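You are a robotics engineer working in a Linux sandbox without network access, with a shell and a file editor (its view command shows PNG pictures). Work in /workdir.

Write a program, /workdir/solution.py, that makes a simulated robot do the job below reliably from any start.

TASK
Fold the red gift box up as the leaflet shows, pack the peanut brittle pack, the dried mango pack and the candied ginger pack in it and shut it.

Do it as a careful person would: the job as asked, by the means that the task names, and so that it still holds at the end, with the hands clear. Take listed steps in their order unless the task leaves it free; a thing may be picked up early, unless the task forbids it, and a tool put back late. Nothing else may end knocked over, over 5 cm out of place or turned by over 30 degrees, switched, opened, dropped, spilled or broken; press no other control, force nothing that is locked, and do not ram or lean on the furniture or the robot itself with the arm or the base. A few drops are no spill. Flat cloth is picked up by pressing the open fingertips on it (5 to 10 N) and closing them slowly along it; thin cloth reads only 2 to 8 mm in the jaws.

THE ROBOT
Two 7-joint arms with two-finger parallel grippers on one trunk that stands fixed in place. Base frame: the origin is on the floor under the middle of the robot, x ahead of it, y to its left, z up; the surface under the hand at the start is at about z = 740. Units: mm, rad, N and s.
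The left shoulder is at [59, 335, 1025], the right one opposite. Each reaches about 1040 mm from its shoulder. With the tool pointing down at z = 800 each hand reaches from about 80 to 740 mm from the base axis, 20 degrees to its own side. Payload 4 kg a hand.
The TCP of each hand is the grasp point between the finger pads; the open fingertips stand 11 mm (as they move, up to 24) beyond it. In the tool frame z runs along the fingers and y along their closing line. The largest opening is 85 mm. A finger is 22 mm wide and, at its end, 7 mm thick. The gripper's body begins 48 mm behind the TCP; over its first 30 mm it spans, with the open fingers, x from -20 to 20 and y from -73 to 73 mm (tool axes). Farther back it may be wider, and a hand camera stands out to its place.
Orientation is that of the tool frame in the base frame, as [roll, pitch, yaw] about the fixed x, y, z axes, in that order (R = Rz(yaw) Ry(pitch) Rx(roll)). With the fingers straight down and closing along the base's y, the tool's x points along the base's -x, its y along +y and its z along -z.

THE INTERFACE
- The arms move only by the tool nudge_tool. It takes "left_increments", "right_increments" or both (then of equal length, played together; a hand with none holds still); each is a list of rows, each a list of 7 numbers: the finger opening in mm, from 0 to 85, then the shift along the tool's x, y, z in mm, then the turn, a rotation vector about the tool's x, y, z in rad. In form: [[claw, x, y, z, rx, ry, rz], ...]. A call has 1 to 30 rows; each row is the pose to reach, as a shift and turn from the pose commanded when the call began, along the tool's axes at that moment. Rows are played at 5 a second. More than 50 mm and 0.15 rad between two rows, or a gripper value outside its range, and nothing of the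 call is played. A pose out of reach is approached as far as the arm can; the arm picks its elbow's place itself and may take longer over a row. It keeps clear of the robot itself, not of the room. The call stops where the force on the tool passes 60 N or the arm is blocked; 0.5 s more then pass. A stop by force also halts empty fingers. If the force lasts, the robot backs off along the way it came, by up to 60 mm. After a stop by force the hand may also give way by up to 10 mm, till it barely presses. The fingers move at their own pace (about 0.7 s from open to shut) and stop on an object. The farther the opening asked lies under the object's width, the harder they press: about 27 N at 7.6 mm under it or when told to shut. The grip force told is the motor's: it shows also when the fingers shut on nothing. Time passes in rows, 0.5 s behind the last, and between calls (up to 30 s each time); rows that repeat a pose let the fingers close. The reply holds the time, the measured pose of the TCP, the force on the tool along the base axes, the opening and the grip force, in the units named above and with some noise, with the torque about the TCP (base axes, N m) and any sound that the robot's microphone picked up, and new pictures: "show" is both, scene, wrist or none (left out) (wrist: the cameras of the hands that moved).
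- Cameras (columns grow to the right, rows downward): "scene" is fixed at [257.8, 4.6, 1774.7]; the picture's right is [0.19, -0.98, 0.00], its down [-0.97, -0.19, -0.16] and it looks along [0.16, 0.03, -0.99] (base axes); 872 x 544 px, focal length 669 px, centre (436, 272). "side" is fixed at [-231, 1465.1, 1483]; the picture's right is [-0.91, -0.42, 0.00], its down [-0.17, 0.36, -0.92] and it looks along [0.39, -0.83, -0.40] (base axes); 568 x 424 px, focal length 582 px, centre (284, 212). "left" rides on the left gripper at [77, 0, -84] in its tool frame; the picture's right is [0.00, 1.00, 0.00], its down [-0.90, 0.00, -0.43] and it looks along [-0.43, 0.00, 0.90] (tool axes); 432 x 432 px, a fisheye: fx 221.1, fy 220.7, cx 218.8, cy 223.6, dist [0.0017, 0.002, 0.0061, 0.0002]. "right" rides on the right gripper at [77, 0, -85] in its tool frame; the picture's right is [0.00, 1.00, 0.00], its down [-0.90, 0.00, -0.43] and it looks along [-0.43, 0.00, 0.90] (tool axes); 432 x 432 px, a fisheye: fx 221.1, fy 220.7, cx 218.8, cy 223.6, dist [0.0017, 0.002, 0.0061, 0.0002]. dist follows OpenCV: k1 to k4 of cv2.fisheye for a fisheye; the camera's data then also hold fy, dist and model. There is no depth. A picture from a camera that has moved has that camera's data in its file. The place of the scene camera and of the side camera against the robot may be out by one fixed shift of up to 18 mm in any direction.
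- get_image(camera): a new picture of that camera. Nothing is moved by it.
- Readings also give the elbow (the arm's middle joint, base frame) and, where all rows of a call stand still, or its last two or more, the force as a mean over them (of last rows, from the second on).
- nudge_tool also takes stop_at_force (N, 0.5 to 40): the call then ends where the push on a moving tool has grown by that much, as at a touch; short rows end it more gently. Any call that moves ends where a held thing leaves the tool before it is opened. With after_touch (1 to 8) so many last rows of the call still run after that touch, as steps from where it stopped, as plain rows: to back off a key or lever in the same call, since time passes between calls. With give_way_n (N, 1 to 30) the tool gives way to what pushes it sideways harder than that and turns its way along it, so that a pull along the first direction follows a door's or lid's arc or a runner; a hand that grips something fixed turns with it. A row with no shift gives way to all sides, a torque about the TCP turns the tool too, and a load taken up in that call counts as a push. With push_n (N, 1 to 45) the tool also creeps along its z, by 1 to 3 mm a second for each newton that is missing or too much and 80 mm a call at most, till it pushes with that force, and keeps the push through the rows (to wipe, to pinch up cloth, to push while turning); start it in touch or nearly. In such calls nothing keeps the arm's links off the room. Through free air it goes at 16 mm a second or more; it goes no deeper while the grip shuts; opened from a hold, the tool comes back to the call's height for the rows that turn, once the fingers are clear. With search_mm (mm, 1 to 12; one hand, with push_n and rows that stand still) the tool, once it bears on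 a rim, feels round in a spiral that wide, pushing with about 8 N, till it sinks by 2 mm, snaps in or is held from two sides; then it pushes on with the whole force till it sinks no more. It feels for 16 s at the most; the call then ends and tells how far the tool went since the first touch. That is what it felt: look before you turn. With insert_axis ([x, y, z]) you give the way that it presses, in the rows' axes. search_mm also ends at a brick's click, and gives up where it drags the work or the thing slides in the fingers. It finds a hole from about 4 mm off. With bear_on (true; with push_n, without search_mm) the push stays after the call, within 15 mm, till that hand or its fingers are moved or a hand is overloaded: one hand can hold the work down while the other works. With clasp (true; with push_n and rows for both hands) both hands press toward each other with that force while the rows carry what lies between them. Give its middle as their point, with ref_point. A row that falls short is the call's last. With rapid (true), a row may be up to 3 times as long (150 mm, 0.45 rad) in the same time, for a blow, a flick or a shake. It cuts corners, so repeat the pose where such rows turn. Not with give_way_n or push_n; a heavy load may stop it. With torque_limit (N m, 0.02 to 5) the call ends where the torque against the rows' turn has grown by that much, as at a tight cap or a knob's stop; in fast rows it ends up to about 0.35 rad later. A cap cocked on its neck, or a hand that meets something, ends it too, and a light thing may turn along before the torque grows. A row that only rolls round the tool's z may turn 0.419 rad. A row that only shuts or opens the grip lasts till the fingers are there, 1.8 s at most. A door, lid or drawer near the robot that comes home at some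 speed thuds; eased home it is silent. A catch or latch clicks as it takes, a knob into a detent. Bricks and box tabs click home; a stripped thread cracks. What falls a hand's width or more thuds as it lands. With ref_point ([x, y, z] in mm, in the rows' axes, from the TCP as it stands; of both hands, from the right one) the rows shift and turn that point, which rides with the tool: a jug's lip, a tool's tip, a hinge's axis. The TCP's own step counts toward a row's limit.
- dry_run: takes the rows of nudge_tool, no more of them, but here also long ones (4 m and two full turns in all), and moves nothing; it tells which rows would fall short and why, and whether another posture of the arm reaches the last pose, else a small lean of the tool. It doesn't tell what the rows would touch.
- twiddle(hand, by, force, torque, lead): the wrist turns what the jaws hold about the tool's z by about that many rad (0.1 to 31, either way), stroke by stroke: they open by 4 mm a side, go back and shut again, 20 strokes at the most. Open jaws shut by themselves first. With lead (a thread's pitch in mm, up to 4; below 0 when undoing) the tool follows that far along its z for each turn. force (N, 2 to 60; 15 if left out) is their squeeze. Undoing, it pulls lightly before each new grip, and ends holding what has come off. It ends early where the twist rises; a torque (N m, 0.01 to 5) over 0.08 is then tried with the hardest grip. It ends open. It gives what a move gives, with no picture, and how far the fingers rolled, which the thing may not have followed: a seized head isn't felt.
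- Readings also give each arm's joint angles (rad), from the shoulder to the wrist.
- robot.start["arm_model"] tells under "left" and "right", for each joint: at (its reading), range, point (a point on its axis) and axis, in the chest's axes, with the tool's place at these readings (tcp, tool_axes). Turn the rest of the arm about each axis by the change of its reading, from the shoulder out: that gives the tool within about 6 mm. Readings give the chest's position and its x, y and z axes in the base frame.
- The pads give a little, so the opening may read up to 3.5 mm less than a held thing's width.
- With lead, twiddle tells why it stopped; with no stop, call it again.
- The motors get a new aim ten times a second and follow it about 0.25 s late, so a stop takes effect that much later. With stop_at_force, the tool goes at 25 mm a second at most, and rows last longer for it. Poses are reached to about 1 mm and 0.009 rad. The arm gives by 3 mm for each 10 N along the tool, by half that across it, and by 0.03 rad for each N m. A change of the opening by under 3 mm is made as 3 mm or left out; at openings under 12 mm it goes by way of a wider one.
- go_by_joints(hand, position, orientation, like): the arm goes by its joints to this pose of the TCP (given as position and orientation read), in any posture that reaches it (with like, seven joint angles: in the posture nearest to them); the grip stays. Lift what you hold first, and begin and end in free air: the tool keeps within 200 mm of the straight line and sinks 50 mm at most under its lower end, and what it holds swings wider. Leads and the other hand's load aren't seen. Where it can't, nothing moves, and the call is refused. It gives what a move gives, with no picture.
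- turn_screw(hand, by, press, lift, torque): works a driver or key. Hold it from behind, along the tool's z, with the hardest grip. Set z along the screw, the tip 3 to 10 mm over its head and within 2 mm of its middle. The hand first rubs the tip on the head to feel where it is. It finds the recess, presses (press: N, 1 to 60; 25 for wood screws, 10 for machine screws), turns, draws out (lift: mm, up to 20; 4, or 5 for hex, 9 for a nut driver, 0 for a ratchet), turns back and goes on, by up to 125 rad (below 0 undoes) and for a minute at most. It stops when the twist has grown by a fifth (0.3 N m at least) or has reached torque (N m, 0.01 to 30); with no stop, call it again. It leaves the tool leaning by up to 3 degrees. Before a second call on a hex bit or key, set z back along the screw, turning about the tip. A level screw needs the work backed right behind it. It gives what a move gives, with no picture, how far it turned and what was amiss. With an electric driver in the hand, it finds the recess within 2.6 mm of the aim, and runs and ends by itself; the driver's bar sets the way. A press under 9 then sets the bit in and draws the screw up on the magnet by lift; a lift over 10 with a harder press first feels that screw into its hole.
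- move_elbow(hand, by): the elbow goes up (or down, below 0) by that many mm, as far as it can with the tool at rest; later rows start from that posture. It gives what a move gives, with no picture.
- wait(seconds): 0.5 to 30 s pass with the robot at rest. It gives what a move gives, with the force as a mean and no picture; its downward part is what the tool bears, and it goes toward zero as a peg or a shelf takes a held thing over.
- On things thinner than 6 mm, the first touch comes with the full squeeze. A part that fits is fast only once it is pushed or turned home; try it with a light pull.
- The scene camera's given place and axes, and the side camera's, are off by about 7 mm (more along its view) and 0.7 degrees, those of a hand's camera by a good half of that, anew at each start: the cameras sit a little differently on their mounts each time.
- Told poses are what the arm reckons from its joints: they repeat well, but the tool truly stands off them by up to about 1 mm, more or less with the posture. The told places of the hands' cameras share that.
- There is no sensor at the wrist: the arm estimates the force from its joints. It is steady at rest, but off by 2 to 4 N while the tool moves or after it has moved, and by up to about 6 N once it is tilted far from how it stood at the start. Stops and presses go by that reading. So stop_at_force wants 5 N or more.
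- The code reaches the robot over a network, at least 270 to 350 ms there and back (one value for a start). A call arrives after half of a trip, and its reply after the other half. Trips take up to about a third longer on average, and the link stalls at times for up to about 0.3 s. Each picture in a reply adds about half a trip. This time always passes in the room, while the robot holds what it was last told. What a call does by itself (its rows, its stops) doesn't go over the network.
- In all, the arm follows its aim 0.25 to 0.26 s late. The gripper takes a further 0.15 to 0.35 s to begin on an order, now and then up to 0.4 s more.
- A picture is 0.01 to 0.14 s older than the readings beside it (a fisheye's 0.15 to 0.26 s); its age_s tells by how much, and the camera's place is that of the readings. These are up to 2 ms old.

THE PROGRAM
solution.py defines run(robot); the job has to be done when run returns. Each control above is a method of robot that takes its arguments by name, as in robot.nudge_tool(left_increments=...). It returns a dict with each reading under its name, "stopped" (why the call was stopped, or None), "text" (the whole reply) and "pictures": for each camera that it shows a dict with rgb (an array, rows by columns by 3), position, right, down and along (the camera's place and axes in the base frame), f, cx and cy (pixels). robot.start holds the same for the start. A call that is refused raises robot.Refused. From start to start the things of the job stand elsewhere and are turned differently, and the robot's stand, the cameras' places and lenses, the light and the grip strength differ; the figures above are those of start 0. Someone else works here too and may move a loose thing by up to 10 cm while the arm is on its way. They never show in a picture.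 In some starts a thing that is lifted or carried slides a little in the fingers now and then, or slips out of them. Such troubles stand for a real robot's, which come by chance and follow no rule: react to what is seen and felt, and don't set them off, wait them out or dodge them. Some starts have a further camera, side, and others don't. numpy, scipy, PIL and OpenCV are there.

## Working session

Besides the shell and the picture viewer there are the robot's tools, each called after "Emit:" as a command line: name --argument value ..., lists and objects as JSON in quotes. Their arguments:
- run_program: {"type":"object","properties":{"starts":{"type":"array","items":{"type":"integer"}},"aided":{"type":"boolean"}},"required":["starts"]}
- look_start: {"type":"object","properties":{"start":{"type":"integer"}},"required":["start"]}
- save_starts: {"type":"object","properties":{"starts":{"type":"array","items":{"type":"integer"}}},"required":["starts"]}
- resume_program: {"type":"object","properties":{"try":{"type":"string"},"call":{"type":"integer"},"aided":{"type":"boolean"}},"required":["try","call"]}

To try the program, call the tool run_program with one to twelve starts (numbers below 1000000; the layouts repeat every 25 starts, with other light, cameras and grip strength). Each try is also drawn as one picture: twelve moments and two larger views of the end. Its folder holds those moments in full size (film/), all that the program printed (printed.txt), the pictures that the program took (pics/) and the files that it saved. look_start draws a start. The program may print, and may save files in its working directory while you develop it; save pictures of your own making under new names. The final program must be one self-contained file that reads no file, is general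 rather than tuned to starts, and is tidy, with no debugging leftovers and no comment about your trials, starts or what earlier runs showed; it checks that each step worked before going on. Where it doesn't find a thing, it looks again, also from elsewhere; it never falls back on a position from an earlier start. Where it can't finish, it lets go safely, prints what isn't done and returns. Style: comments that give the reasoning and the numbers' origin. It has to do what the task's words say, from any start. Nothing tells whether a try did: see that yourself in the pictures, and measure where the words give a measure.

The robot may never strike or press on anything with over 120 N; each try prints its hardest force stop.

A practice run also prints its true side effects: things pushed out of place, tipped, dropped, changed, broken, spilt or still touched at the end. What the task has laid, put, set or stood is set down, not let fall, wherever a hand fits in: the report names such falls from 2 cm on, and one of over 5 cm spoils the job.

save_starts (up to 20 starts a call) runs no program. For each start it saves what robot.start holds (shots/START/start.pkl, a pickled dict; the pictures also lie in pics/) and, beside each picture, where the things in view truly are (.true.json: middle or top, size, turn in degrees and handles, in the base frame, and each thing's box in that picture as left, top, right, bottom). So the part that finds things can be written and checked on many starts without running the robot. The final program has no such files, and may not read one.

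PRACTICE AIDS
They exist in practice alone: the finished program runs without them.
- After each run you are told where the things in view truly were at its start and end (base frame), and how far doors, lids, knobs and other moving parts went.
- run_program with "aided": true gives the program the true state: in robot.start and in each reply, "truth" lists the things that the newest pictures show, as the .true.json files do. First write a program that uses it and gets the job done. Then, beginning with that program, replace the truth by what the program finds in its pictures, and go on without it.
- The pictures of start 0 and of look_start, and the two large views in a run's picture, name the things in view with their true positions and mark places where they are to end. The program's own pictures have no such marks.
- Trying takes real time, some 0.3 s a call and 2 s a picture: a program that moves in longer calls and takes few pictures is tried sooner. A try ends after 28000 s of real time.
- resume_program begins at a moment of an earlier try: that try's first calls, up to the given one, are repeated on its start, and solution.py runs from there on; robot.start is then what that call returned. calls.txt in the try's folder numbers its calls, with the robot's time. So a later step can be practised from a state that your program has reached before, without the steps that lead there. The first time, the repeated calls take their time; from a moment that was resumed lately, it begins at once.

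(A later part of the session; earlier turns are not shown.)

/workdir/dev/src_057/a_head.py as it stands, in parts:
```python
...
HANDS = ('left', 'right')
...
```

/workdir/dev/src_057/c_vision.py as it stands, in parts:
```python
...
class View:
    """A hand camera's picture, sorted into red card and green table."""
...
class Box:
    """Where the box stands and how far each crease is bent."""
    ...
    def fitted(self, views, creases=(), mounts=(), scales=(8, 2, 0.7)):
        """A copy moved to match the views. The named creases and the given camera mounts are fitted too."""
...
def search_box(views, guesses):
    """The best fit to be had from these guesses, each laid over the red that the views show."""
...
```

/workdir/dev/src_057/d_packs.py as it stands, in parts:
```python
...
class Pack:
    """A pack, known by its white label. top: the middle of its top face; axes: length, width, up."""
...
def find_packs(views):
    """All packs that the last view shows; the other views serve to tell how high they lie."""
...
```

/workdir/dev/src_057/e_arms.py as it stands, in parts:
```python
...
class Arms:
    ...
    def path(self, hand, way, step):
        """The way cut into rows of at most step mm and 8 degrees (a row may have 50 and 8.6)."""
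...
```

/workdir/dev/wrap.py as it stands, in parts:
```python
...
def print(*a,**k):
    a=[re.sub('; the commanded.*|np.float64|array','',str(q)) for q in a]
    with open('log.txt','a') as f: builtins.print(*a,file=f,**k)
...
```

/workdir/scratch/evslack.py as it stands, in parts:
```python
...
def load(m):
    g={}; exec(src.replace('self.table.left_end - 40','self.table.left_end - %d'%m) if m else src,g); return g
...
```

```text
truly, at the end (base frame, mm): red gift box middle [390.0, 239.0, 741.0], turned 167.0 degrees; peanut brittle pack middle [438.0, 220.0, 753.0], turned -102.0 degrees; red gift box inside top [389.0, 238.0, 743.0], turned 167.0 degrees; dried mango pack middle [397.0, 232.0, 753.0], turned -102.0 degrees; candied ginger pack middle [334.0, 244.0, 753.0], turned -103.0 degrees; red gift box wall top middle [405.0, 309.0, 790.0], turned to 81.2 degrees (shut 90.0, open 0.0); red gift box right front ear middle [344.0, 322.0, 766.0], turned to 89.6 degrees (shut 90.0, open 0.0); red gift box lid flap middle [403.0, 301.0, 773.0], turned to 88.1 degrees (shut 90.0, open 0.0); red gift box front wall middle [406.0, 312.0, 766.0], turned to 89.5 degrees (shut 90.0, open 0.0); red gift box inner wall middle [404.0, 305.0, 767.0], turned to 97.9 degrees (shut 90.0, open 0.0); red gift box right back ear middle [311.0, 185.0, 766.0], turned to 89.4 degrees (shut 90.0, open 0.0); red gift box back wall middle [373.0, 166.0, 766.0], turned to 87.3 degrees (shut 90.0, open 0.0); red gift box left front ear middle [466.0, 295.0, 766.0], turned to 89.6 degrees (shut 90.0, open 0.0); red gift box lid middle [388.0, 232.0, 791.0], turned to 91.3 degrees (shut 90.0, open 0.0); red gift box right lid wing middle [305.0, 255.0, 773.0], turned to 95.0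 degrees (shut 90.0, open 0.0); red gift box right side middle [300.0, 260.0, 766.0], turned to 89.5 degrees (shut 90.0, open 0.0)
truly, parts that move: red gift box left side turns from 90 (shut) to 0 (open) degrees: 0 at the start, 0 to 160.1 on the way, 89.5 at the end; red gift box left back ear turns from 90 (shut) to 0 (open) degrees: 0 at the start, -76.2 to 146 on the way, 89.4 at the end; red gift box left front ear turns from 90 (shut) to 0 (open) degrees: -0 at the start, -76.2 to 148.6 on the way, 89.6 at the end; red gift box back wall turns from 90 (shut) to 0 (open) degrees: -0 at the start, -0.8 to 90.6 on the way, 87.3 at the end; red gift box front wall turns from 90 (shut) to 0 (open) degrees: -0 at the start, -0.1 to 90.6 on the way, 89.5 at the end; red gift box left lid wing turns from 90 (shut) to 0 (open) degrees: 0 at the start, 0 to 163.7 on the way, 93.4 at the end; red gift box wall top turns from 90 (shut) to 0 (open) degrees: -0 at the start, -0.2 to 81.4 on the way, 81.2 at the end; red gift box inner wall turns from 90 (shut) to 0 (open) degrees: 0 at the start, 0 to 124.5 on the way, 97.9 at the end

start 210: the program ran to its end; ended at 832 s after 404 calls; force stops 0; side effects: none; picture: runs/057_start210/film.png
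truly, at the start (base frame, mm): red gift box middle [408.0, 193.0, 741.0], turned -176.0 degrees; peanut brittle pack middle [485.0, -330.0, 758.0], turned 39.0 degrees; red gift box inside top [408.0, 191.0, 743.0], turned -176.0 degrees; dried mango pack middle [436.0, -269.0, 758.0], turned 39.0 degrees; candied ginger pack middle [388.0, -208.0, 758.0], turned 39.0 degrees; sweets board middle [436.0, -269.0, 744.0], turned 39.0 degrees; yellow t-shirt middle [741.0, -367.0, 772.0], its own corners (two of the hem, then the upper outer ends) [[639.0, -394.0, 742.0], [728.0, -409.0, 741.0], [814.0, -439.0, 743.0], [703.0, -274.0, 741.0]], the middle of its top edge [837.0, -333.0, 749.0], 23% lying open; red gift box back wall middle [415.0, 95.0, 741.0], turned to -0.0 degrees (shut 90.0, open 0.0); red gift box left back ear middle [531.0, 104.0, 741.0], turned to 0.0 degrees (shut 90.0, open 0.0); red gift box left side middle [523.0, 202.0, 741.0], turned to 0.0 degrees (shut 90.0, open 0.0); red gift box lid middle [423.0, 2.0, 741.0], turned to -0.0 degrees (shut 90.0, open 0.0); red gift box lid flap middle [429.0, -86.0, 741.0], turned to 0.0 degrees (shut 90.0, open 0.0); gift box leaflet middle [709.0, 101.0, 873.0], turned -98.0 degrees; red gift box right back ear middle [300.0, 87.0, 741.0], turned to 0.0 degrees (shut 90.0, open 0.0); red gift box left lid wing middle [528.0, 7.0, 741.0], turned to 0.0 degrees (shut 90.0, open 0.0); red gift box right side middle [293.0, 184.0, 741.0], turned to 0.0 degrees (shut 90.0, open 0.0)
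truly, at the end (base frame, mm): red gift box middle [411.0, 182.0, 741.0], turned -180.0 degrees; peanut brittle pack middle [462.0, 175.0, 753.0], turned 90.0 degrees; red gift box inside top [411.0, 181.0, 743.0], turned -180.0 degrees; dried mango pack middle [420.0, 180.0, 753.0], turned 90.0 degrees; candied ginger pack middle [356.0, 177.0, 753.0], turned 90.0 degrees; red gift box wall top middle [411.0, 253.0, 790.0], turned to 84.6 degrees (shut 90.0, open 0.0); red gift box right front ear middle [349.0, 253.0, 766.0], turned to 89.6 degrees (shut 90.0, open 0.0); red gift box front wall middle [411.0, 257.0, 766.0], turned to 89.4 degrees (shut 90.0, open 0.0); red gift box lid flap middle [411.0, 245.0, 770.0], turned to 86.9 degrees (shut 90.0, open 0.0); red gift box inner wall middle [411.0, 250.0, 767.0], turned to 94.5 degrees (shut 90.0, open 0.0); red gift box right back ear middle [347.0, 111.0, 766.0], turned to 89.4 degrees (shut 90.0, open 0.0); red gift box back wall middle [411.0, 107.0, 766.0], turned to 87.4 degrees (shut 90.0, open 0.0); red gift box left front ear middle [474.0, 253.0, 766.0], turned to 89.6 degrees (shut 90.0, open 0.0); red gift box lid middle [411.0, 175.0, 789.0], turned to 92.7 degrees (shut 90.0, open 0.0); red gift box right lid wing middle [326.0, 178.0, 771.0], turned to 95.3 degrees (shut 90.0, open 0.0); red gift box right side middle [320.0, 182.0, 766.0], turned to 89.5 degrees (shut 90.0, open 0.0)
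truly, parts that move: red gift box back wall turns from 90 (shut) to 0 (open) degrees: -0 at the start, -0.9 to 90.5 on the way, 87.4 at the end; red gift box left back ear turns from 90 (shut) to 0 (open) degrees: 0 at the start, -76.1 to 146.6 on the way, 89.4 at the end; red gift box left side turns from 90 (shut) to 0 (open) degrees: 0 at the start, 0 to 160.1 on the way, 88.9 at the end; red gift box lid turns from 90 (shut) to 0 (open) degrees: -0 at the start, -3 to 92.7 on the way, 92.7 at the end; red gift box lid flap turns from 90 (shut) to 0 (open) degrees: 0 at the start, -5 to 129.9 on the way, 86.9 at the end; red gift box right back ear turns from 90 (shut) to 0 (open) degrees: 0 at the start, -76.3 to 148.7 on the way, 89.4 at the end; red gift box left lid wing turns from 90 (shut) to 0 (open) degrees: 0 at the start, 0 to 164.9 on the way, 94.3 at the end; red gift box right side turns from 90 (shut) to 0 (open) degrees: 0 at the start, 0 to 160.2 on the way, 89.5 at the end

start 211: the program ran to its end; ended at 931 s after 471 calls; force stops 0; side effects: none; picture: runs/057_start211/film.png
truly, at the start (base frame, mm): red gift box middle [508.0, 188.0, 741.0], turned -160.0 degrees; peanut brittle pack middle [481.0, -170.0, 758.0], turned 151.0 degrees; red gift box inside top [509.0, 186.0, 743.0], turned -160.0 degrees; dried mango pack middle [443.0, -239.0, 758.0], turned 151.0 degrees; candied ginger pack middle [405.0, -307.0, 758.0], turned 151.0 degrees; red gift box back wall middle [543.0, 96.0, 741.0], turned to -0.0 degrees (shut 90.0, open 0.0); sweets board middle [443.0, -239.0, 744.0], turned 151.0 degrees; red gift box right back ear middle [434.0, 56.0, 741.0], turned to 0.0 degrees (shut 90.0, open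 0.0); red gift box left back ear middle [651.0, 137.0, 741.0], turned to 0.0 degrees (shut 90.0, open 0.0); red gift box right side middle [400.0, 148.0, 741.0], turned to 0.0 degrees (shut 90.0, open 0.0); red gift box left side middle [617.0, 228.0, 741.0], turned to 0.0 degrees (shut 90.0, open 0.0); red gift box lid middle [575.0, 9.0, 741.0], turned to -0.0 degrees (shut 90.0, open 0.0); red gift box front wall middle [474.0, 280.0, 741.0], turned to -0.0 degrees (shut 90.0, open 0.0); red gift box right lid wing middle [478.0, -31.0, 741.0], turned to 0.0 degrees (shut 90.0, open 0.0); red gift box left lid wing middle [675.0, 43.0, 741.0], turned to 0.0 degrees (shut 90.0, open 0.0); red gift box wall top middle [464.0, 306.0, 741.0], turned to -0.0 degrees (shut 90.0, open 0.0)
truly, at the end (base frame, mm): red gift box middle [506.0, 212.0, 741.0], turned 165.0 degrees; peanut brittle pack middle [555.0, 184.0, 753.0], turned 75.0 degrees; red gift box inside top [505.0, 210.0, 743.0], turned 165.0 degrees; dried mango pack middle [516.0, 201.0, 753.0], turned 75.0 degrees; candied ginger pack middle [449.0, 216.0, 753.0], turned 75.0 degrees; red gift box wall top middle [524.0, 280.0, 790.0], turned to 84.3 degrees (shut 90.0, open 0.0); red gift box right front ear middle [463.0, 296.0, 766.0], turned to 89.6 degrees (shut 90.0, open 0.0); red gift box front wall middle [524.0, 283.0, 766.0], turned to 89.4 degrees (shut 90.0, open 0.0); red gift box lid flap middle [521.0, 272.0, 770.0], turned to 87.1 degrees (shut 90.0, open 0.0); red gift box inner wall middle [523.0, 277.0, 767.0], turned to 94.8 degrees (shut 90.0, open 0.0); red gift box right back ear middle [425.0, 159.0, 766.0], turned to 89.4 degrees (shut 90.0, open 0.0); red gift box back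 wall middle [487.0, 139.0, 766.0], turned to 87.4 degrees (shut 90.0, open 0.0); red gift box left front ear middle [584.0, 264.0, 766.0], turned to 89.6 degrees (shut 90.0, open 0.0); red gift box lid middle [504.0, 205.0, 790.0], turned to 92.5 degrees (shut 90.0, open 0.0); red gift box right lid wing middle [422.0, 229.0, 771.0], turned to 95.3 degrees (shut 90.0, open 0.0); red gift box right side middle [417.0, 235.0, 766.0], turned to 89.5 degrees (shut 90.0, open 0.0)
truly, parts that move: red gift box back wall turns from 90 (shut) to 0 (open) degrees: -0 at the start, -0.8 to 90.6 on the way, 87.4 at the end; red gift box right back ear turns from 90 (shut) to 0 (open) degrees: 0 at the start, -75.2 to 149 on the way, 89.4 at the end; red gift box left back ear turns from 90 (shut) to 0 (open) degrees: 0 at the start, -72.6 to 148.3 on the way, 89.4 at the end; red gift box right side turns from 90 (shut) to 0 (open) degrees: 0 at the start, 0 to 159.8 on the way, 89.5 at the end; red gift box left side turns from 90 (shut) to 0 (open) degrees: 0 at the start, 0 to 159 on the way, 89.5 at the end; red gift box lid turns from 90 (shut) to 0 (open) degrees: -0 at the start, -3 to 92.5 on the way, 92.5 at the end; red gift box front wall turns from 90 (shut) to 0 (open) degrees: -0 at the start, -0.1 to 90.7 on the way, 89.4 at the end; red gift box right lid wing turns from 90 (shut) to 0 (open) degrees: 0 at the start, 0 to 166.6 on the way, 95.3 at the end

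start 212: the program ran to its end; ended at 821 s after 402 calls; force stops 0; side effects: none; picture: runs/057_start212/film.png
truly, at the start (base frame, mm): red gift box middle [476.0, 207.0, 741.0], turned 161.0 degrees; peanut brittle pack middle [551.0, -323.0, 758.0], turned 33.0 degrees; red gift box inside top [476.0, 205.0, 743.0], turned 161.0 degrees; dried mango pack middle [508.0, -257.0, 758.0], turned 33.0 degrees; candied ginger pack middle [466.0, -191.0, 758.0], turned 33.0 degrees; sweets board middle [508.0, -257.0, 744.0], turned 33.0 degrees; red gift box left side middle [586.0, 169.0, 741.0], turned to 0.0 degrees (shut 90.0, open 0.0); red gift box back wall middle [445.0, 114.0, 741.0], turned to -0.0 degrees (shut 90.0, open 0.0); red gift box front wall middle [508.0, 300.0, 741.0], turned to -0.0 degrees (shut 90.0, open 0.0); red gift box left back ear middle [554.0, 77.0, 741.0], turned to 0.0 degrees (shut 90.0, open 0.0); red gift box left front ear middle [618.0, 264.0, 741.0], turned to -0.0 degrees (shut 90.0, open 0.0); red gift box wall top middle [517.0, 326.0, 741.0], turned to -0.0 degrees (shut 90.0, open 0.0); red gift box right side middle [367.0, 244.0, 741.0], turned to 0.0 degrees (shut 90.0, open 0.0); red gift box inner wall middle [526.0, 351.0, 741.0], turned to 0.0 degrees (shut 90.0, open 0.0); red gift box right back ear middle [336.0, 152.0, 741.0], turned to 0.0 degrees (shut 90.0, open 0.0); red gift box right front ear middle [400.0, 339.0, 741.0], turned to -0.0 degrees (shut 90.0, open 0.0)
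truly, at the end (base frame, mm): red gift box middle [469.0, 188.0, 741.0], turned -170.0 degrees; peanut brittle pack middle [522.0, 188.0, 753.0], turned 100.0 degrees; red gift box inside top [469.0, 186.0, 743.0], turned -170.0 degrees; dried mango pack middle [479.0, 183.0, 753.0], turned 100.0 degrees; candied ginger pack middle [416.0, 171.0, 753.0], turned 100.0 degrees; red gift box wall top middle [457.0, 258.0, 790.0], turned to 84.8 degrees (shut 90.0, open 0.0); red gift box right front ear middle [395.0, 247.0, 766.0], turned to 89.6 degrees (shut 90.0, open 0.0); red gift box front wall middle [456.0, 261.0, 766.0], turned to 89.4 degrees (shut 90.0, open 0.0); red gift box lid flap middle [458.0, 250.0, 770.0], turned to 87.1 degrees (shut 90.0, open 0.0); red gift box inner wall middle [457.0, 254.0, 767.0], turned to 94.3 degrees (shut 90.0, open 0.0); red gift box right back ear middle [418.0, 107.0, 766.0], turned to 89.4 degrees (shut 90.0, open 0.0); red gift box back wall middle [482.0, 114.0, 766.0], turned to 87.4 degrees (shut 90.0, open 0.0); red gift box left front ear middle [518.0, 269.0, 766.0], turned to 89.6 degrees (shut 90.0, open 0.0); red gift box lid middle [470.0, 181.0, 790.0], turned to 92.5 degrees (shut 90.0, open 0.0); red gift box right lid wing middle [386.0, 169.0, 771.0], turned to 94.9 degrees (shut 90.0, open 0.0); red gift box right side middle [379.0, 172.0, 766.0], turned to 89.5 degrees (shut 90.0, open 0.0)
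truly, parts that move: red gift box left side turns from 90 (shut) to 0 (open) degrees: 0 at the start, 0 to 159.5 on the way, 89.5 at the end; red gift box back wall turns from 90 (shut) to 0 (open) degrees: -0 at the start, -0.9 to 90.5 on the way, 87.4 at the end; red gift box front wall turns from 90 (shut) to 0 (open) degrees: -0 at the start, -0.1 to 90.6 on the way, 89.4 at the end; red gift box left back ear turns from 90 (shut) to 0 (open) degrees: 0 at the start, -74.1 to 148.3 on the way, 89.4 at the end; red gift box left front ear turns from 90 (shut) to 0 (open) degrees: -0 at the start, -74.1 to 149.9 on the way, 89.6 at the end; red gift box wall top turns from 90 (shut) to 0 (open) degrees: -0 at the start, -0 to 85.2 on the way, 84.8 at the end; red gift box right side turns from 90 (shut) to 0 (open) degrees: 0 at the start, 0 to 160.3 on the way, 89.5 at the end; red gift box inner wall turns from 90 (shut) to 0 (open) degrees: 0 at the start, 0 to 125.1 on the way, 94.3 at the end

start 214: the program ran to its end; ended at 779 s after 393 calls; force stops 0; side effects: none; picture: runs/057_start214/film.png
truly, at the start (base frame, mm): red gift box middle [436.0, 214.0, 741.0], turned 160.0 degrees; peanut brittle pack middle [365.0, -211.0, 758.0], turned -83.0 degrees; red gift box inside top [435.0, 213.0, 743.0], turned 160.0 degrees; dried mango pack middle [442.0, -201.0, 758.0], turned -83.0 degrees; candied ginger pack middle [520.0, -191.0, 758.0], turned -83.0 degrees; sweets board middle [442.0, -201.0, 744.0], turned -83.0 degrees; red gift box left lid wing middle [469.0, -4.0, 741.0], turned to 0.0 degrees (shut 90.0, open 0.0); red gift box front wall middle [469.0, 307.0, 741.0], turned to -0.0 degrees (shut 90.0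, open 0.0); red gift box lid flap middle [341.0, -49.0, 741.0], turned to 0.0 degrees (shut 90.0, open 0.0); red gift box wall top middle [478.0, 333.0, 741.0], turned to -0.0 degrees (shut 90.0, open 0.0); red gift box inner wall middle [487.0, 358.0, 741.0], turned to -0.0 degrees (shut 90.0, open 0.0); red gift box left front ear middle [578.0, 269.0, 741.0], turned to -0.0 degrees (shut 90.0, open 0.0); red gift box left side middle [545.0, 175.0, 741.0], turned to 0.0 degrees (shut 90.0, open 0.0); red gift box right front ear middle [361.0, 347.0, 741.0], turned to -0.0 degrees (shut 90.0, open 0.0); red gift box right side middle [327.0, 253.0, 741.0], turned to -0.0 degrees (shut 90.0, open 0.0); red gift box back wall middle [403.0, 122.0, 741.0], turned to -0.0 degrees (shut 90.0, open 0.0)
truly, at the end (base frame, mm): red gift box middle [497.0, 213.0, 741.0], turned 166.0 degrees; peanut brittle pack middle [544.0, 191.0, 753.0], turned -104.0 degrees; red gift box inside top [496.0, 211.0, 743.0], turned 166.0 degrees; dried mango pack middle [504.0, 202.0, 753.0], turned -104.0 degrees; candied ginger pack middle [441.0, 217.0, 753.0], turned -103.0 degrees; red gift box wall top middle [514.0, 282.0, 790.0], turned to 81.7 degrees (shut 90.0, open 0.0); red gift box right front ear middle [453.0, 297.0, 766.0], turned to 89.6 degrees (shut 90.0, open 0.0); red gift box front wall middle [515.0, 285.0, 766.0], turned to 89.5 degrees (shut 90.0, open 0.0); red gift box inner wall middle [513.0, 278.0, 767.0], turned to 97.3 degrees (shut 90.0, open 0.0); red gift box lid flap middle [512.0, 274.0, 764.0], turned to 86.1 degrees (shut 90.0, open 0.0); red gift box right back ear middle [417.0, 160.0, 766.0], turned to 89.5 degrees (shut 90.0, open 0.0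); red gift box back wall middle [479.0, 141.0, 766.0], turned to 88.8 degrees (shut 90.0, open 0.0); red gift box left front ear middle [574.0, 267.0, 766.0], turned to 89.6 degrees (shut 90.0, open 0.0); red gift box lid middle [495.0, 207.0, 786.0], turned to 93.8 degrees (shut 90.0, open 0.0); red gift box right side middle [408.0, 235.0, 766.0], turned to 89.6 degrees (shut 90.0, open 0.0); red gift box right lid wing middle [413.0, 230.0, 768.0], turned to 94.9 degrees (shut 90.0, open 0.0)
truly, parts that move: red gift box left lid wing turns from 90 (shut) to 0 (open) degrees: 0 at the start, 0 to 166.8 on the way, 94.9 at the end; red gift box front wall turns from 90 (shut) to 0 (open) degrees: -0 at the start, -0 to 90.6 on the way, 89.5 at the end; red gift box lid flap turns from 90 (shut) to 0 (open) degrees: 0 at the start, -5.5 to 129.1 on the way, 86.1 at the end; red gift box wall top turns from 90 (shut) to 0 (open) degrees: -0 at the start, -0 to 81.9 on the way, 81.7 at the end; red gift box inner wall turns from 90 (shut) to 0 (open) degrees: -0 at the start, -0 to 123.2 on the way, 97.3 at the end; red gift box left front ear turns from 90 (shut) to 0 (open) degrees: -0 at the start, -74.4 to 147.7 on the way, 89.6 at the end; red gift box left side turns from 90 (shut) to 0 (open) degrees: 0 at the start, 0 to 159.5 on the way, 88.7 at the end; red gift box right front ear turns from 90 (shut) to 0 (open) degrees: -0 at the start, -76.1 to 149 on the way, 89.6 at the end
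```

```bash
cd /workdir; ls runs/057_start211 runs/057_start211/film; ls runs/057_start211/pics | wc -l; cat runs/057_*/printed.txt; ls runs/057_start211/pics | tail -4
```

```text
runs/057_start211:
calls.txt
film
film.png
pics
printed.txt
solution.py

runs/057_start211/film:
00_0s.png
01_52s.png
02_78s.png
03_115s.png
04_172s.png
05_238s.png
06_296s.png
07_410s.png
08_574s.png
09_754s.png
10_839s.png
11_931s.png
278
packing: stopped in row 1 (left hand): the force on the tool changed by as much as was asked; the commanded pose now lies on the row's line, as far along as the tool got
521_left.json
521_left.png
522_right.json
522_right.png
```

View /workdir/runs/057_start211/film.png

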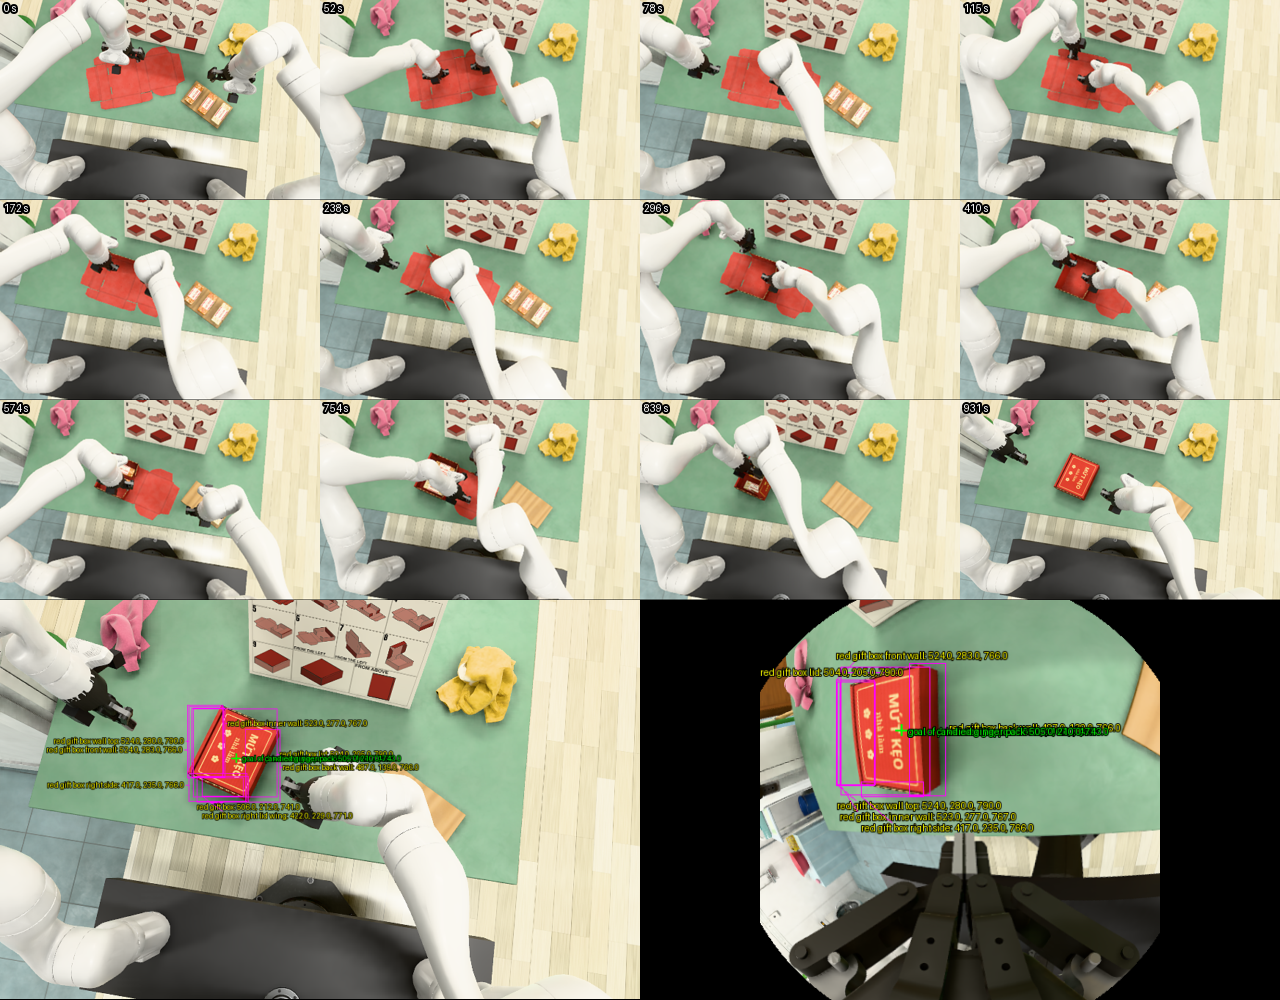

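```bash
cd /workdir; cat > scratch/ends.py <<'E'
import sys,glob,cv2,numpy as np,os
rows=[]
for d in sorted(glob.glob('runs/'+sys.argv[1])):
    P=sorted([p for p in glob.glob(d+'/pics/*.png')],key=lambda p:int(os.path.basename(p).split('_')[0]))[-2:]
    ims=[]
    for p in P:
        im=cv2.imread(p); f=im.astype(float)+60; red=((np.log(f[...,2]/f[...,1])>0.4)&(abs(np.log(f[...,0]/f[...,1])+0.1)<0.15)).astype(np.uint8)
        n,lab,st,cen=cv2.connectedComponentsWithStats(cv2.dilate(red,np.ones((5,5)))); k=1+st[1:,4].argmax(); x,y=cen[k].astype(int)
        im=cv2.copyMakeBorder(im,100,100,100,100,0)[y:y+200,x+35:x+165]; ims.append(im)
    im=np.hstack(ims); cv2.putText(im,d.split('start')[1],(3,14),0,0.5,(0,255,255),2); rows.append(im)
while len(rows)%5: rows.append(rows[0]*0)
cv2.imwrite('scratch/m.png',np.vstack([np.hstack(rows[i:i+5]) for i in range(0,len(rows),5)]))
E
python3 scratch/ends.py '057_*'; grep -n "force on the tool changed\|stop" runs/057_start201/calls.txt | head; head -3 runs/057_start201/calls.txt; python3 - <<'E'
import re
for s in (200,201,211):
    L=[l.split() for l in open(f'/workdir/runs/057_start{s}/calls.txt') if l[0].isdigit()]
    print(s,[(int(l[0]),round(float(l[1])),l[3][:4]) for l in L if l[3] in('wait','move_elbow','go_by_joints')])
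E
```

```text
1 1.3 s nudge_tool
2 10.0 s go_by_joints
3 18.9 s go_by_joints
200 [(2, 10, 'go_b'), (3, 19, 'go_b'), (43, 92, 'wait'), (66, 140, 'wait'), (83, 171, 'wait'), (87, 183, 'wait'), (104, 213, 'wait'), (108, 224, 'wait'), (114, 236, 'move'), (133, 269, 'wait'), (266, 538, 'move'), (285, 569, 'wait'), (309, 612, 'wait'), (332, 656, 'wait'), (339, 673, 'move'), (358, 704, 'wait'), (371, 732, 'wait'), (387, 775, 'wait')]
201 [(2, 10, 'go_b'), (3, 19, 'go_b'), (43, 95, 'wait'), (65, 143, 'wait'), (82, 174, 'wait'), (86, 186, 'wait'), (103, 215, 'wait'), (107, 228, 'wait'), (113, 240, 'move'), (132, 275, 'wait'), (283, 578, 'move'), (301, 609, 'wait'), (324, 654, 'wait'), (346, 697, 'wait'), (353, 712, 'move'), (372, 745, 'wait'), (385, 774, 'wait'), (401, 816, 'wait')]
211 [(2, 10, 'go_b'), (3, 19, 'go_b'), (66, 129, 'wait'), (120, 226, 'wait'), (138, 260, 'wait'), (142, 272, 'wait'), (159, 303, 'wait'), (163, 314, 'wait'), (169, 325, 'move'), (200, 376, 'wait'), (291, 567, 'go_b'), (292, 568, 'wait'), (344, 673, 'move'), (363, 705, 'wait'), (386, 748, 'wait'), (407, 790, 'wait'), (414, 807, 'move'), (433, 839, 'wait'), (446, 868, 'wait'), (462, 912, 'wait')]
```

View /workdir/scratch/m.png

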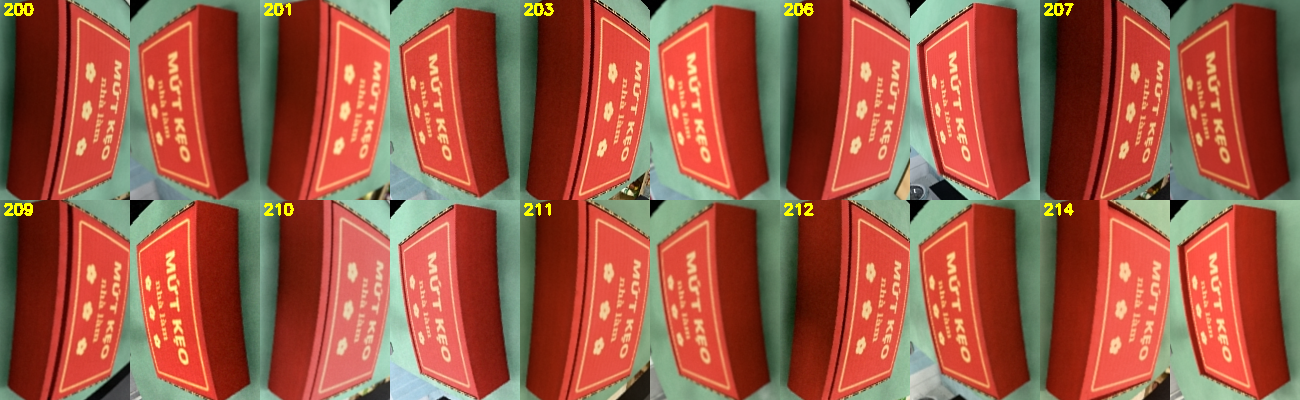

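```bash
cd /workdir; python3 - <<'E'
import json,glob,os,numpy as np
for s in (201,):
    P=sorted(glob.glob(f'runs/057_start{s}/pics/*_left.json'),key=lambda p:int(os.path.basename(p).split('_')[0]))
    print([(os.path.basename(p).split('_')[0],np.round(json.load(open(p))['position']).astype(int).tolist()) for p in P if 190<int(os.path.basename(p).split('_')[0])<300])
E
sed -n '160,262p' runs/057_start201/calls.txt | awk '{printf "%s:%s%s ",$1,int($2),substr($4,1,1)}'
```

```text
[('209', [550, 330, 1038]), ('213', [539, 244, 1014]), ('215', [538, 134, 1014]), ('229', [595, 479, 1014]), ('238', [538, 244, 1014]), ('240', [538, 134, 1014]), ('254', [595, 480, 1014]), ('263', [537, 244, 1014]), ('265', [537, 135, 1014]), ('283', [594, 479, 1014]), ('292', [538, 244, 1014]), ('294', [539, 135, 1015])]
160:327n 161:328n 162:331n 163:333n 164:334n 165:335n 166:336n 167:338n 168:340n 169:344n 170:345n 171:349n 172:350n 173:355n 174:355g 175:355g 176:358n 177:360n 178:360g 179:362n 180:362g 181:368n 182:369n 183:369g 184:371n 185:371g 186:380n 187:380g 188:383n 189:385n 190:387n 191:388n 192:392n 193:393g 194:393g 195:394n 196:398n 197:401n 198:402n 199:406n 200:409n 201:409g 202:411n 203:411g 204:416n 205:418n 206:418g 207:420n 208:420g 209:429n 210:429g 211:432n 212:434n 213:436n 214:437n 215:441n 216:442g 217:442g 218:443n 219:446n 220:449n 221:451n 222:454n 223:457n 224:457g 225:459n 226:459g 227:465n 228:467n 229:467g 230:469n 231:469g 232:477n 233:479n 234:484n 235:487n 236:491n 237:492g 238:494n 239:496n 240:498n 241:500n 242:504n 243:504g 244:505g 245:506n 246:509n 247:512n 248:514n 249:518n 250:520n 251:520g 252:523n 253:523g 254:532n 255:534n 256:536n 257:537n 258:540n 259:541g 260:542n 261:543g 262:550n 
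```

```bash
cd /workdir; python3 - <<'E'
import cv2,numpy as np
ims=[cv2.imread(f'runs/057_start201/pics/{n}_left.png')[60:330,60:380] for n in (238,240,263,265)]
cv2.imwrite('scratch/m.png',np.hstack(ims))
E
python3 - <<'E'
import sys,json,glob,cv2,numpy as np
exec(''.join(open(f).read() for f in sorted(glob.glob('/workdir/src/[a-d]*.py'))))
def V(n):
    p=json.load(open(f'/workdir/runs/057_start201/pics/{n}_left.json')); p={k:np.array(v) if isinstance(v,list) else v for k,v in p.items()}
    p['rgb']=cv2.imread(f'/workdir/runs/057_start201/pics/{n}_left.png')[...,::-1]; return View(p,np.zeros(6))
for a,b in ((238,240),(263,265),(292,294)):
    print(a,[(p.top.round(1).tolist(),round(p.yaw,1),round(p.score,2)) for p in find_packs([V(a),V(b)])])
E
```

```text
238 [([582.2, 181.1, 756.1], np.float64(-90.2), np.float64(0.95))]
263 [([520.9, 179.4, 757.5], np.float64(-88.5), np.float64(0.95)), ([582.0, 182.1, 756.6], np.float64(-90.5), np.float64(0.95))]
292 [([479.5, 180.0, 756.5], np.float64(-88.6), np.float64(0.96)), ([585.2, 181.3, 757.7], np.float64(-89.8), np.float64(0.93)), ([541.4, 180.9, 775.0], np.float64(-88.4), np.float64(0.87))]
```

View /workdir/scratch/m.png

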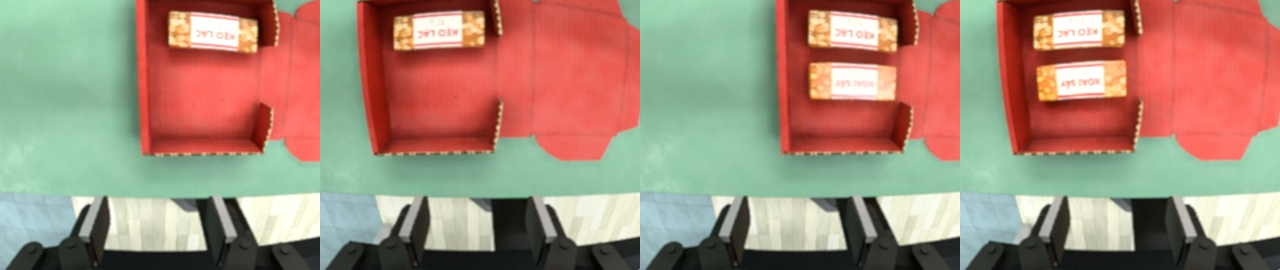

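```bash
cd /workdir; cat > scratch/unaided.py <<'E'
"""helpers for the pictures of an unaided run"""
import sys,json,glob,os,cv2,numpy as np
exec(''.join(open(f).read() for f in sorted(glob.glob(os.environ.get('SRC','/workdir/src')+'/[a-d]*.py'))))
np.set_printoptions(precision=1,suppress=True,linewidth=170)
class Run:
    def __init__(s,run):
        s.d=f'/workdir/runs/{run}/pics/'; s.mounts={h:np.zeros(6) for h in HANDS}
        s.names=sorted([os.path.basename(p)[:-5] for p in glob.glob(s.d+'*.json') if p.endswith(('left.json','right.json')) and not os.path.basename(p).startswith('000')],key=lambda n:int(n.split('_')[0]))
        V=[s.view(n) for n in s.names[:8]]
        box=search_box(V[:2],[Box(0,0,y,m) for m in (1,-1) for y in (-60,-20,20,60)]); s.box=box.fitted(V,mounts=list(s.mounts.values()))
    def pic(s,n):
        p=json.load(open(s.d+n+'.json')); return {k:np.array(v) if isinstance(v,list) else v for k,v in p.items()}
    def view(s,n):
        p=s.pic(n); p['rgb']=cv2.imread(s.d+n+'.png')[...,::-1]; return View(p,s.mounts[n.split('_')[1]])
    def stock_pairs(s):
        L=[n for n in s.names if n.endswith('left')]; out=[]
        for a,b in zip(L,L[1:]):
            pa,pb=s.pic(a)['position'],s.pic(b)['position']
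            if abs(pa[2]-1014)<4 and abs(pb[2]-1014)<4 and abs(pa[1]-pb[1]-110)<4 and abs(pa[0]-pb[0])<4: out.append((a,b))
        return out
E
cat > scratch/stock3.py <<'E'
import sys; sys.path.insert(0,'/workdir/scratch')
from unaided import *
from multiprocessing import Pool
def one(d):
    R=Run(os.path.basename(d)); out=[]
    for a,b in R.stock_pairs()[3:]:
        P=find_packs([R.view(a),R.view(b)]); out.append('%s %s '%(d[-3:],a)+' '.join('z%.0f/%.2f'%(p.top[2]-740,p.score) for p in sorted(P,key=lambda p:p.top[0])))
    return '\n'.join(out)
with Pool(8) as p: print('\n'.join(p.map(one,sorted(glob.glob('/workdir/runs/'+sys.argv[1])))))
E
nproc; OMP_NUM_THREADS=1 OPENBLAS_NUM_THREADS=1 python3 scratch/stock3.py '057_*'
```

```text
2
200 283_left z21/0.96 z21/0.84 z21/0.91
201 292_left z21/0.96 z35/0.88 z22/0.93
201 301_left z21/0.96 z21/0.84 z21/0.93
203 305_left z20/0.95 z21/0.84 z24/0.89
206 281_left z21/0.96 z21/0.84 z21/0.91
207 295_left z20/0.96 z20/0.84 z22/0.90
209 283_left z21/0.95 z21/0.85 z24/0.90
210 295_left z21/0.96 z22/0.82 z21/0.93
211 366_left z20/0.97 z20/0.83 z21/0.92
212 295_left z20/0.96 z21/0.82 z23/0.90
214 280_left z21/0.96 z21/0.83 z22/0.92
```

```bash
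cd /workdir; cat > scratch/minima.py <<'E'
import sys; sys.path.insert(0,'/workdir/scratch')
from ov import *
import os
from multiprocessing import Pool
np.set_printoptions(precision=1,suppress=True,linewidth=170)
def one(d):
    D=load(os.path.basename(d)); out=[]
    for cam in HANDS:
        P=[p for p in D['pics'] if p['cam']==cam]
        for a,b in zip(P,P[1:]):
            pa,pb=np.array(a['pic']['position']),np.array(b['pic']['position'])
            if not(abs(pa[2]-1014)<4 and abs(pb[2]-1014)<4 and abs(pa[1]-pb[1]-110)<4 and abs(pa[0]-pb[0])<4): continue
            T=[t for t in b['truth'] or [] if t['name'].endswith('pack') and np.hypot(*(np.array(t['centre'])[:2]-(pa+pb)[:2]/2))<130]
            if cam=='left' and len(T)<3 and all(t['centre'][2]<760 for t in T): continue
            if cam=='right' and len(T)<3 and all(t['centre'][2]<762 for t in T): continue
            V=[View(p['pic'],D['mounts'][cam]) for p in (a,b)]
            for t in T:
                top=np.add(t['centre'],[0,0,10.]); sight=top-pb; F=[]
                for z in (22,28,35,45):
                    f=Pack(top+sight*(740+z-top[2])/sight[2],t['yaw']).fitted(V)
                    if not any(abs(f.top[2]-740-q[0])<3 for q in F): F.append((f.top[2]-740,f.score))
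                out.append((d[-12:],cam,b['n'],t['name'][:5],top[2]-740,t.get('tilt'),F))
    return out
with Pool(2) as p: R=sum(p.map(one,[d for pat in sys.argv[1:] for d in sorted(glob.glob('/workdir/runs/'+pat))]),[])
pickle.dump(R,open('/tmp/minima.pkl','wb'))
print(len(R))
for r in R:
    F=r[6]; good=[s for z,s in F if abs(z-r[4])<5.5]; bad=[(z,s) for z,s in F if abs(z-r[4])>=5.5]
    if r[4]>31 or (bad and max(s for z,s in bad)>max(good+[0])-0.08): print(*r[:6],' '.join('%.0f/%.2f'%f for f in F))
E
time OMP_NUM_THREADS=1 OPENBLAS_NUM_THREADS=1 timeout 570 python3 scratch/minima.py '054_*' '053_*' '050_*' '047_*' | cut -c1-110 | head -70
```

```text
183
054_start102 left 253 peanu 23.0 0 21/0.92 25/0.92 35/0.87
054_start102 left 253 candi 23.0 0 21/0.96 25/0.95 35/0.89
054_start102 right 185 peanu 28.0 0 29/0.86 35/0.83
054_start102 right 185 dried 28.0 0 27/0.88 35/0.84
054_start102 right 185 candi 28.0 0 26/0.85 35/0.81
054_start104 left 286 dried 23.0 0 22/0.85 35/0.83
054_start104 left 286 candi 23.0 0 22/0.93 35/0.86
054_start104 right 197 peanu 28.0 0 28/0.76 36/0.72 45/0.66
054_start104 right 197 dried 28.0 0 26/0.86 35/0.80
054_start104 right 197 candi 28.0 0 26/0.78 35/0.74
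054_start105 right 201 peanu 28.0 0 28/0.80 36/0.74
054_start105 right 201 dried 28.0 0 28/0.84 35/0.79
054_start105 right 201 candi 28.0 0 30/0.74 35/0.73 41/0.70
054_start113 right 186 peanu 28.0 0 29/0.81 38/0.74
054_start113 right 186 dried 28.0 0 29/0.84 36/0.80
054_start113 right 186 candi 28.0 0 30/0.80 36/0.78 41/0.75
054_start116 left 291 peanu 23.0 0 22/0.91 25/0.90 35/0.85
054_start116 left 291 candi 23.0 0 20/0.96 25/0.95 35/0.89
054_start116 right 204 peanu 28.0 0 27/0.82 35/0.80 46/0.71
054_start116 right 204 candi 28.0 0 25/0.84 36/0.80
054_start118 left 278 peanu 23.0 0 22/0.90 26/0.89 35/0.85
054_start118 left 278 dried 23.0 0 21/0.83 26/0.82 36/0.76
054_start118 left 278 candi 23.0 0 21/0.96 25/0.94 35/0.88
054_start118 right 197 dried 28.0 0 26/0.89 35/0.84
054_start118 right 197 candi 28.0 0 25/0.87 35/0.82
054_start121 left 270 candi 23.0 0 20/0.96 25/0.94 35/0.88
054_start121 right 202 candi 28.0 0 31/0.77 35/0.74 45/0.69
054_start123 left 314 peanu 23.0 0 22/0.91 35/0.86
054_start123 left 314 dried 23.0 0 22/0.83 25/0.82 35/0.78
054_start123 left 314 candi 23.0 0 21/0.95 25/0.95 35/0.90
054_start123 right 218 peanu 28.0 0 27/0.81 36/0.77
054_start123 right 218 dried 28.0 0 32/0.78 36/0.76
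054_start123 right 218 candi 28.0 0 32/0.00 35/0.00 45/0.00
/053_start68 left 258 peanu 23.0 0 22/0.91 35/0.87
/053_start68 left 258 candi 23.0 0 21/0.96 25/0.95 35/0.88
/053_start68 right 190 peanu 28.0 0 29/0.85 33/0.85 44/0.78
/053_start68 right 190 dried 28.0 0 27/0.90 35/0.86
/053_start68 right 190 candi 28.0 0 27/0.86 35/0.83
/053_start71 left 269 dried 23.0 0 21/0.83 25/0.82 35/0.76
/053_start71 right 201 peanu 28.0 0 20/0.72 26/0.80 37/0.73
/053_start71 right 201 candi 28.0 0 29/0.77 35/0.75 44/0.69
/053_start79 left 257 peanu 23.0 0 22/0.89 26/0.88 35/0.81
/053_start79 right 187 peanu 28.0 0 29/0.77 36/0.74 46/0.67
/053_start79 right 187 dried 28.0 0 28/0.87 35/0.82
/053_start79 right 187 candi 28.0 0 27/0.78 35/0.79
/053_start80 left 269 peanu 23.0 0 21/0.92 25/0.91 35/0.86
/053_start80 left 269 dried 23.0 0 21/0.83 25/0.82 35/0.78
/053_start80 left 269 candi 23.0 0 21/0.96 25/0.94 35/0.88
/053_start80 right 201 peanu 28.0 0 27/0.81 38/0.74
/053_start80 right 201 dried 28.0 0 27/0.84 36/0.79
/053_start80 right 201 candi 28.0 0 29/0.78 35/0.77 40/0.74
/053_start88 left 290 candi 23.0 0 21/0.95 25/0.93 35/0.87
/053_start88 right 185 candi 28.0 0 29/0.77 35/0.74 45/0.66
/053_start98 left 277 candi 23.0 0 21/0.95 25/0.94 35/0.89
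/053_start98 right 209 dried 28.0 0 26/0.84 36/0.77
/053_start98 right 209 candi 28.0 0 26/0.82 35/0.79
/050_start52 left 337 peanu 23.0 0 21/0.91 26/0.90 35/0.84
/050_start52 right 269 peanu 28.0 0 29/0.81 32/0.81 37/0.77
/050_start52 right 269 dried 28.0 0 26/0.84 35/0.79
/050_start52 right 269 candi 28.0 0 26/0.79 36/0.75
/050_start53 left 357 peanu 23.0 0 22/0.90 25/0.90 35/0.85
/050_start53 left 357 dried 23.0 0 20/0.85 25/0.90 35/0.87
/050_start53 right 289 peanu 28.0 0 29/0.79 47/0.71
/050_start53 right 289 candi 28.0 0 23/0.72 28/0.74 33/0.73 40/0.72
/050_start54 left 346 dried 23.0 0 20/0.84 25/0.82 35/0.83
/050_start54 right 276 peanu 28.0 0 28/0.76 31/0.75 36/0.73
/050_start54 right 276 dried 28.0 0 27/0.87 35/0.82
/050_start54 right 276 candi 28.0 0 27/0.79 35/0.81
/050_start59 left 336 dried 23.0 0 22/0.81 25/0.79 35/0.84
real	0m59.328s
user	1m54.515s
sys	0m1.936s
```

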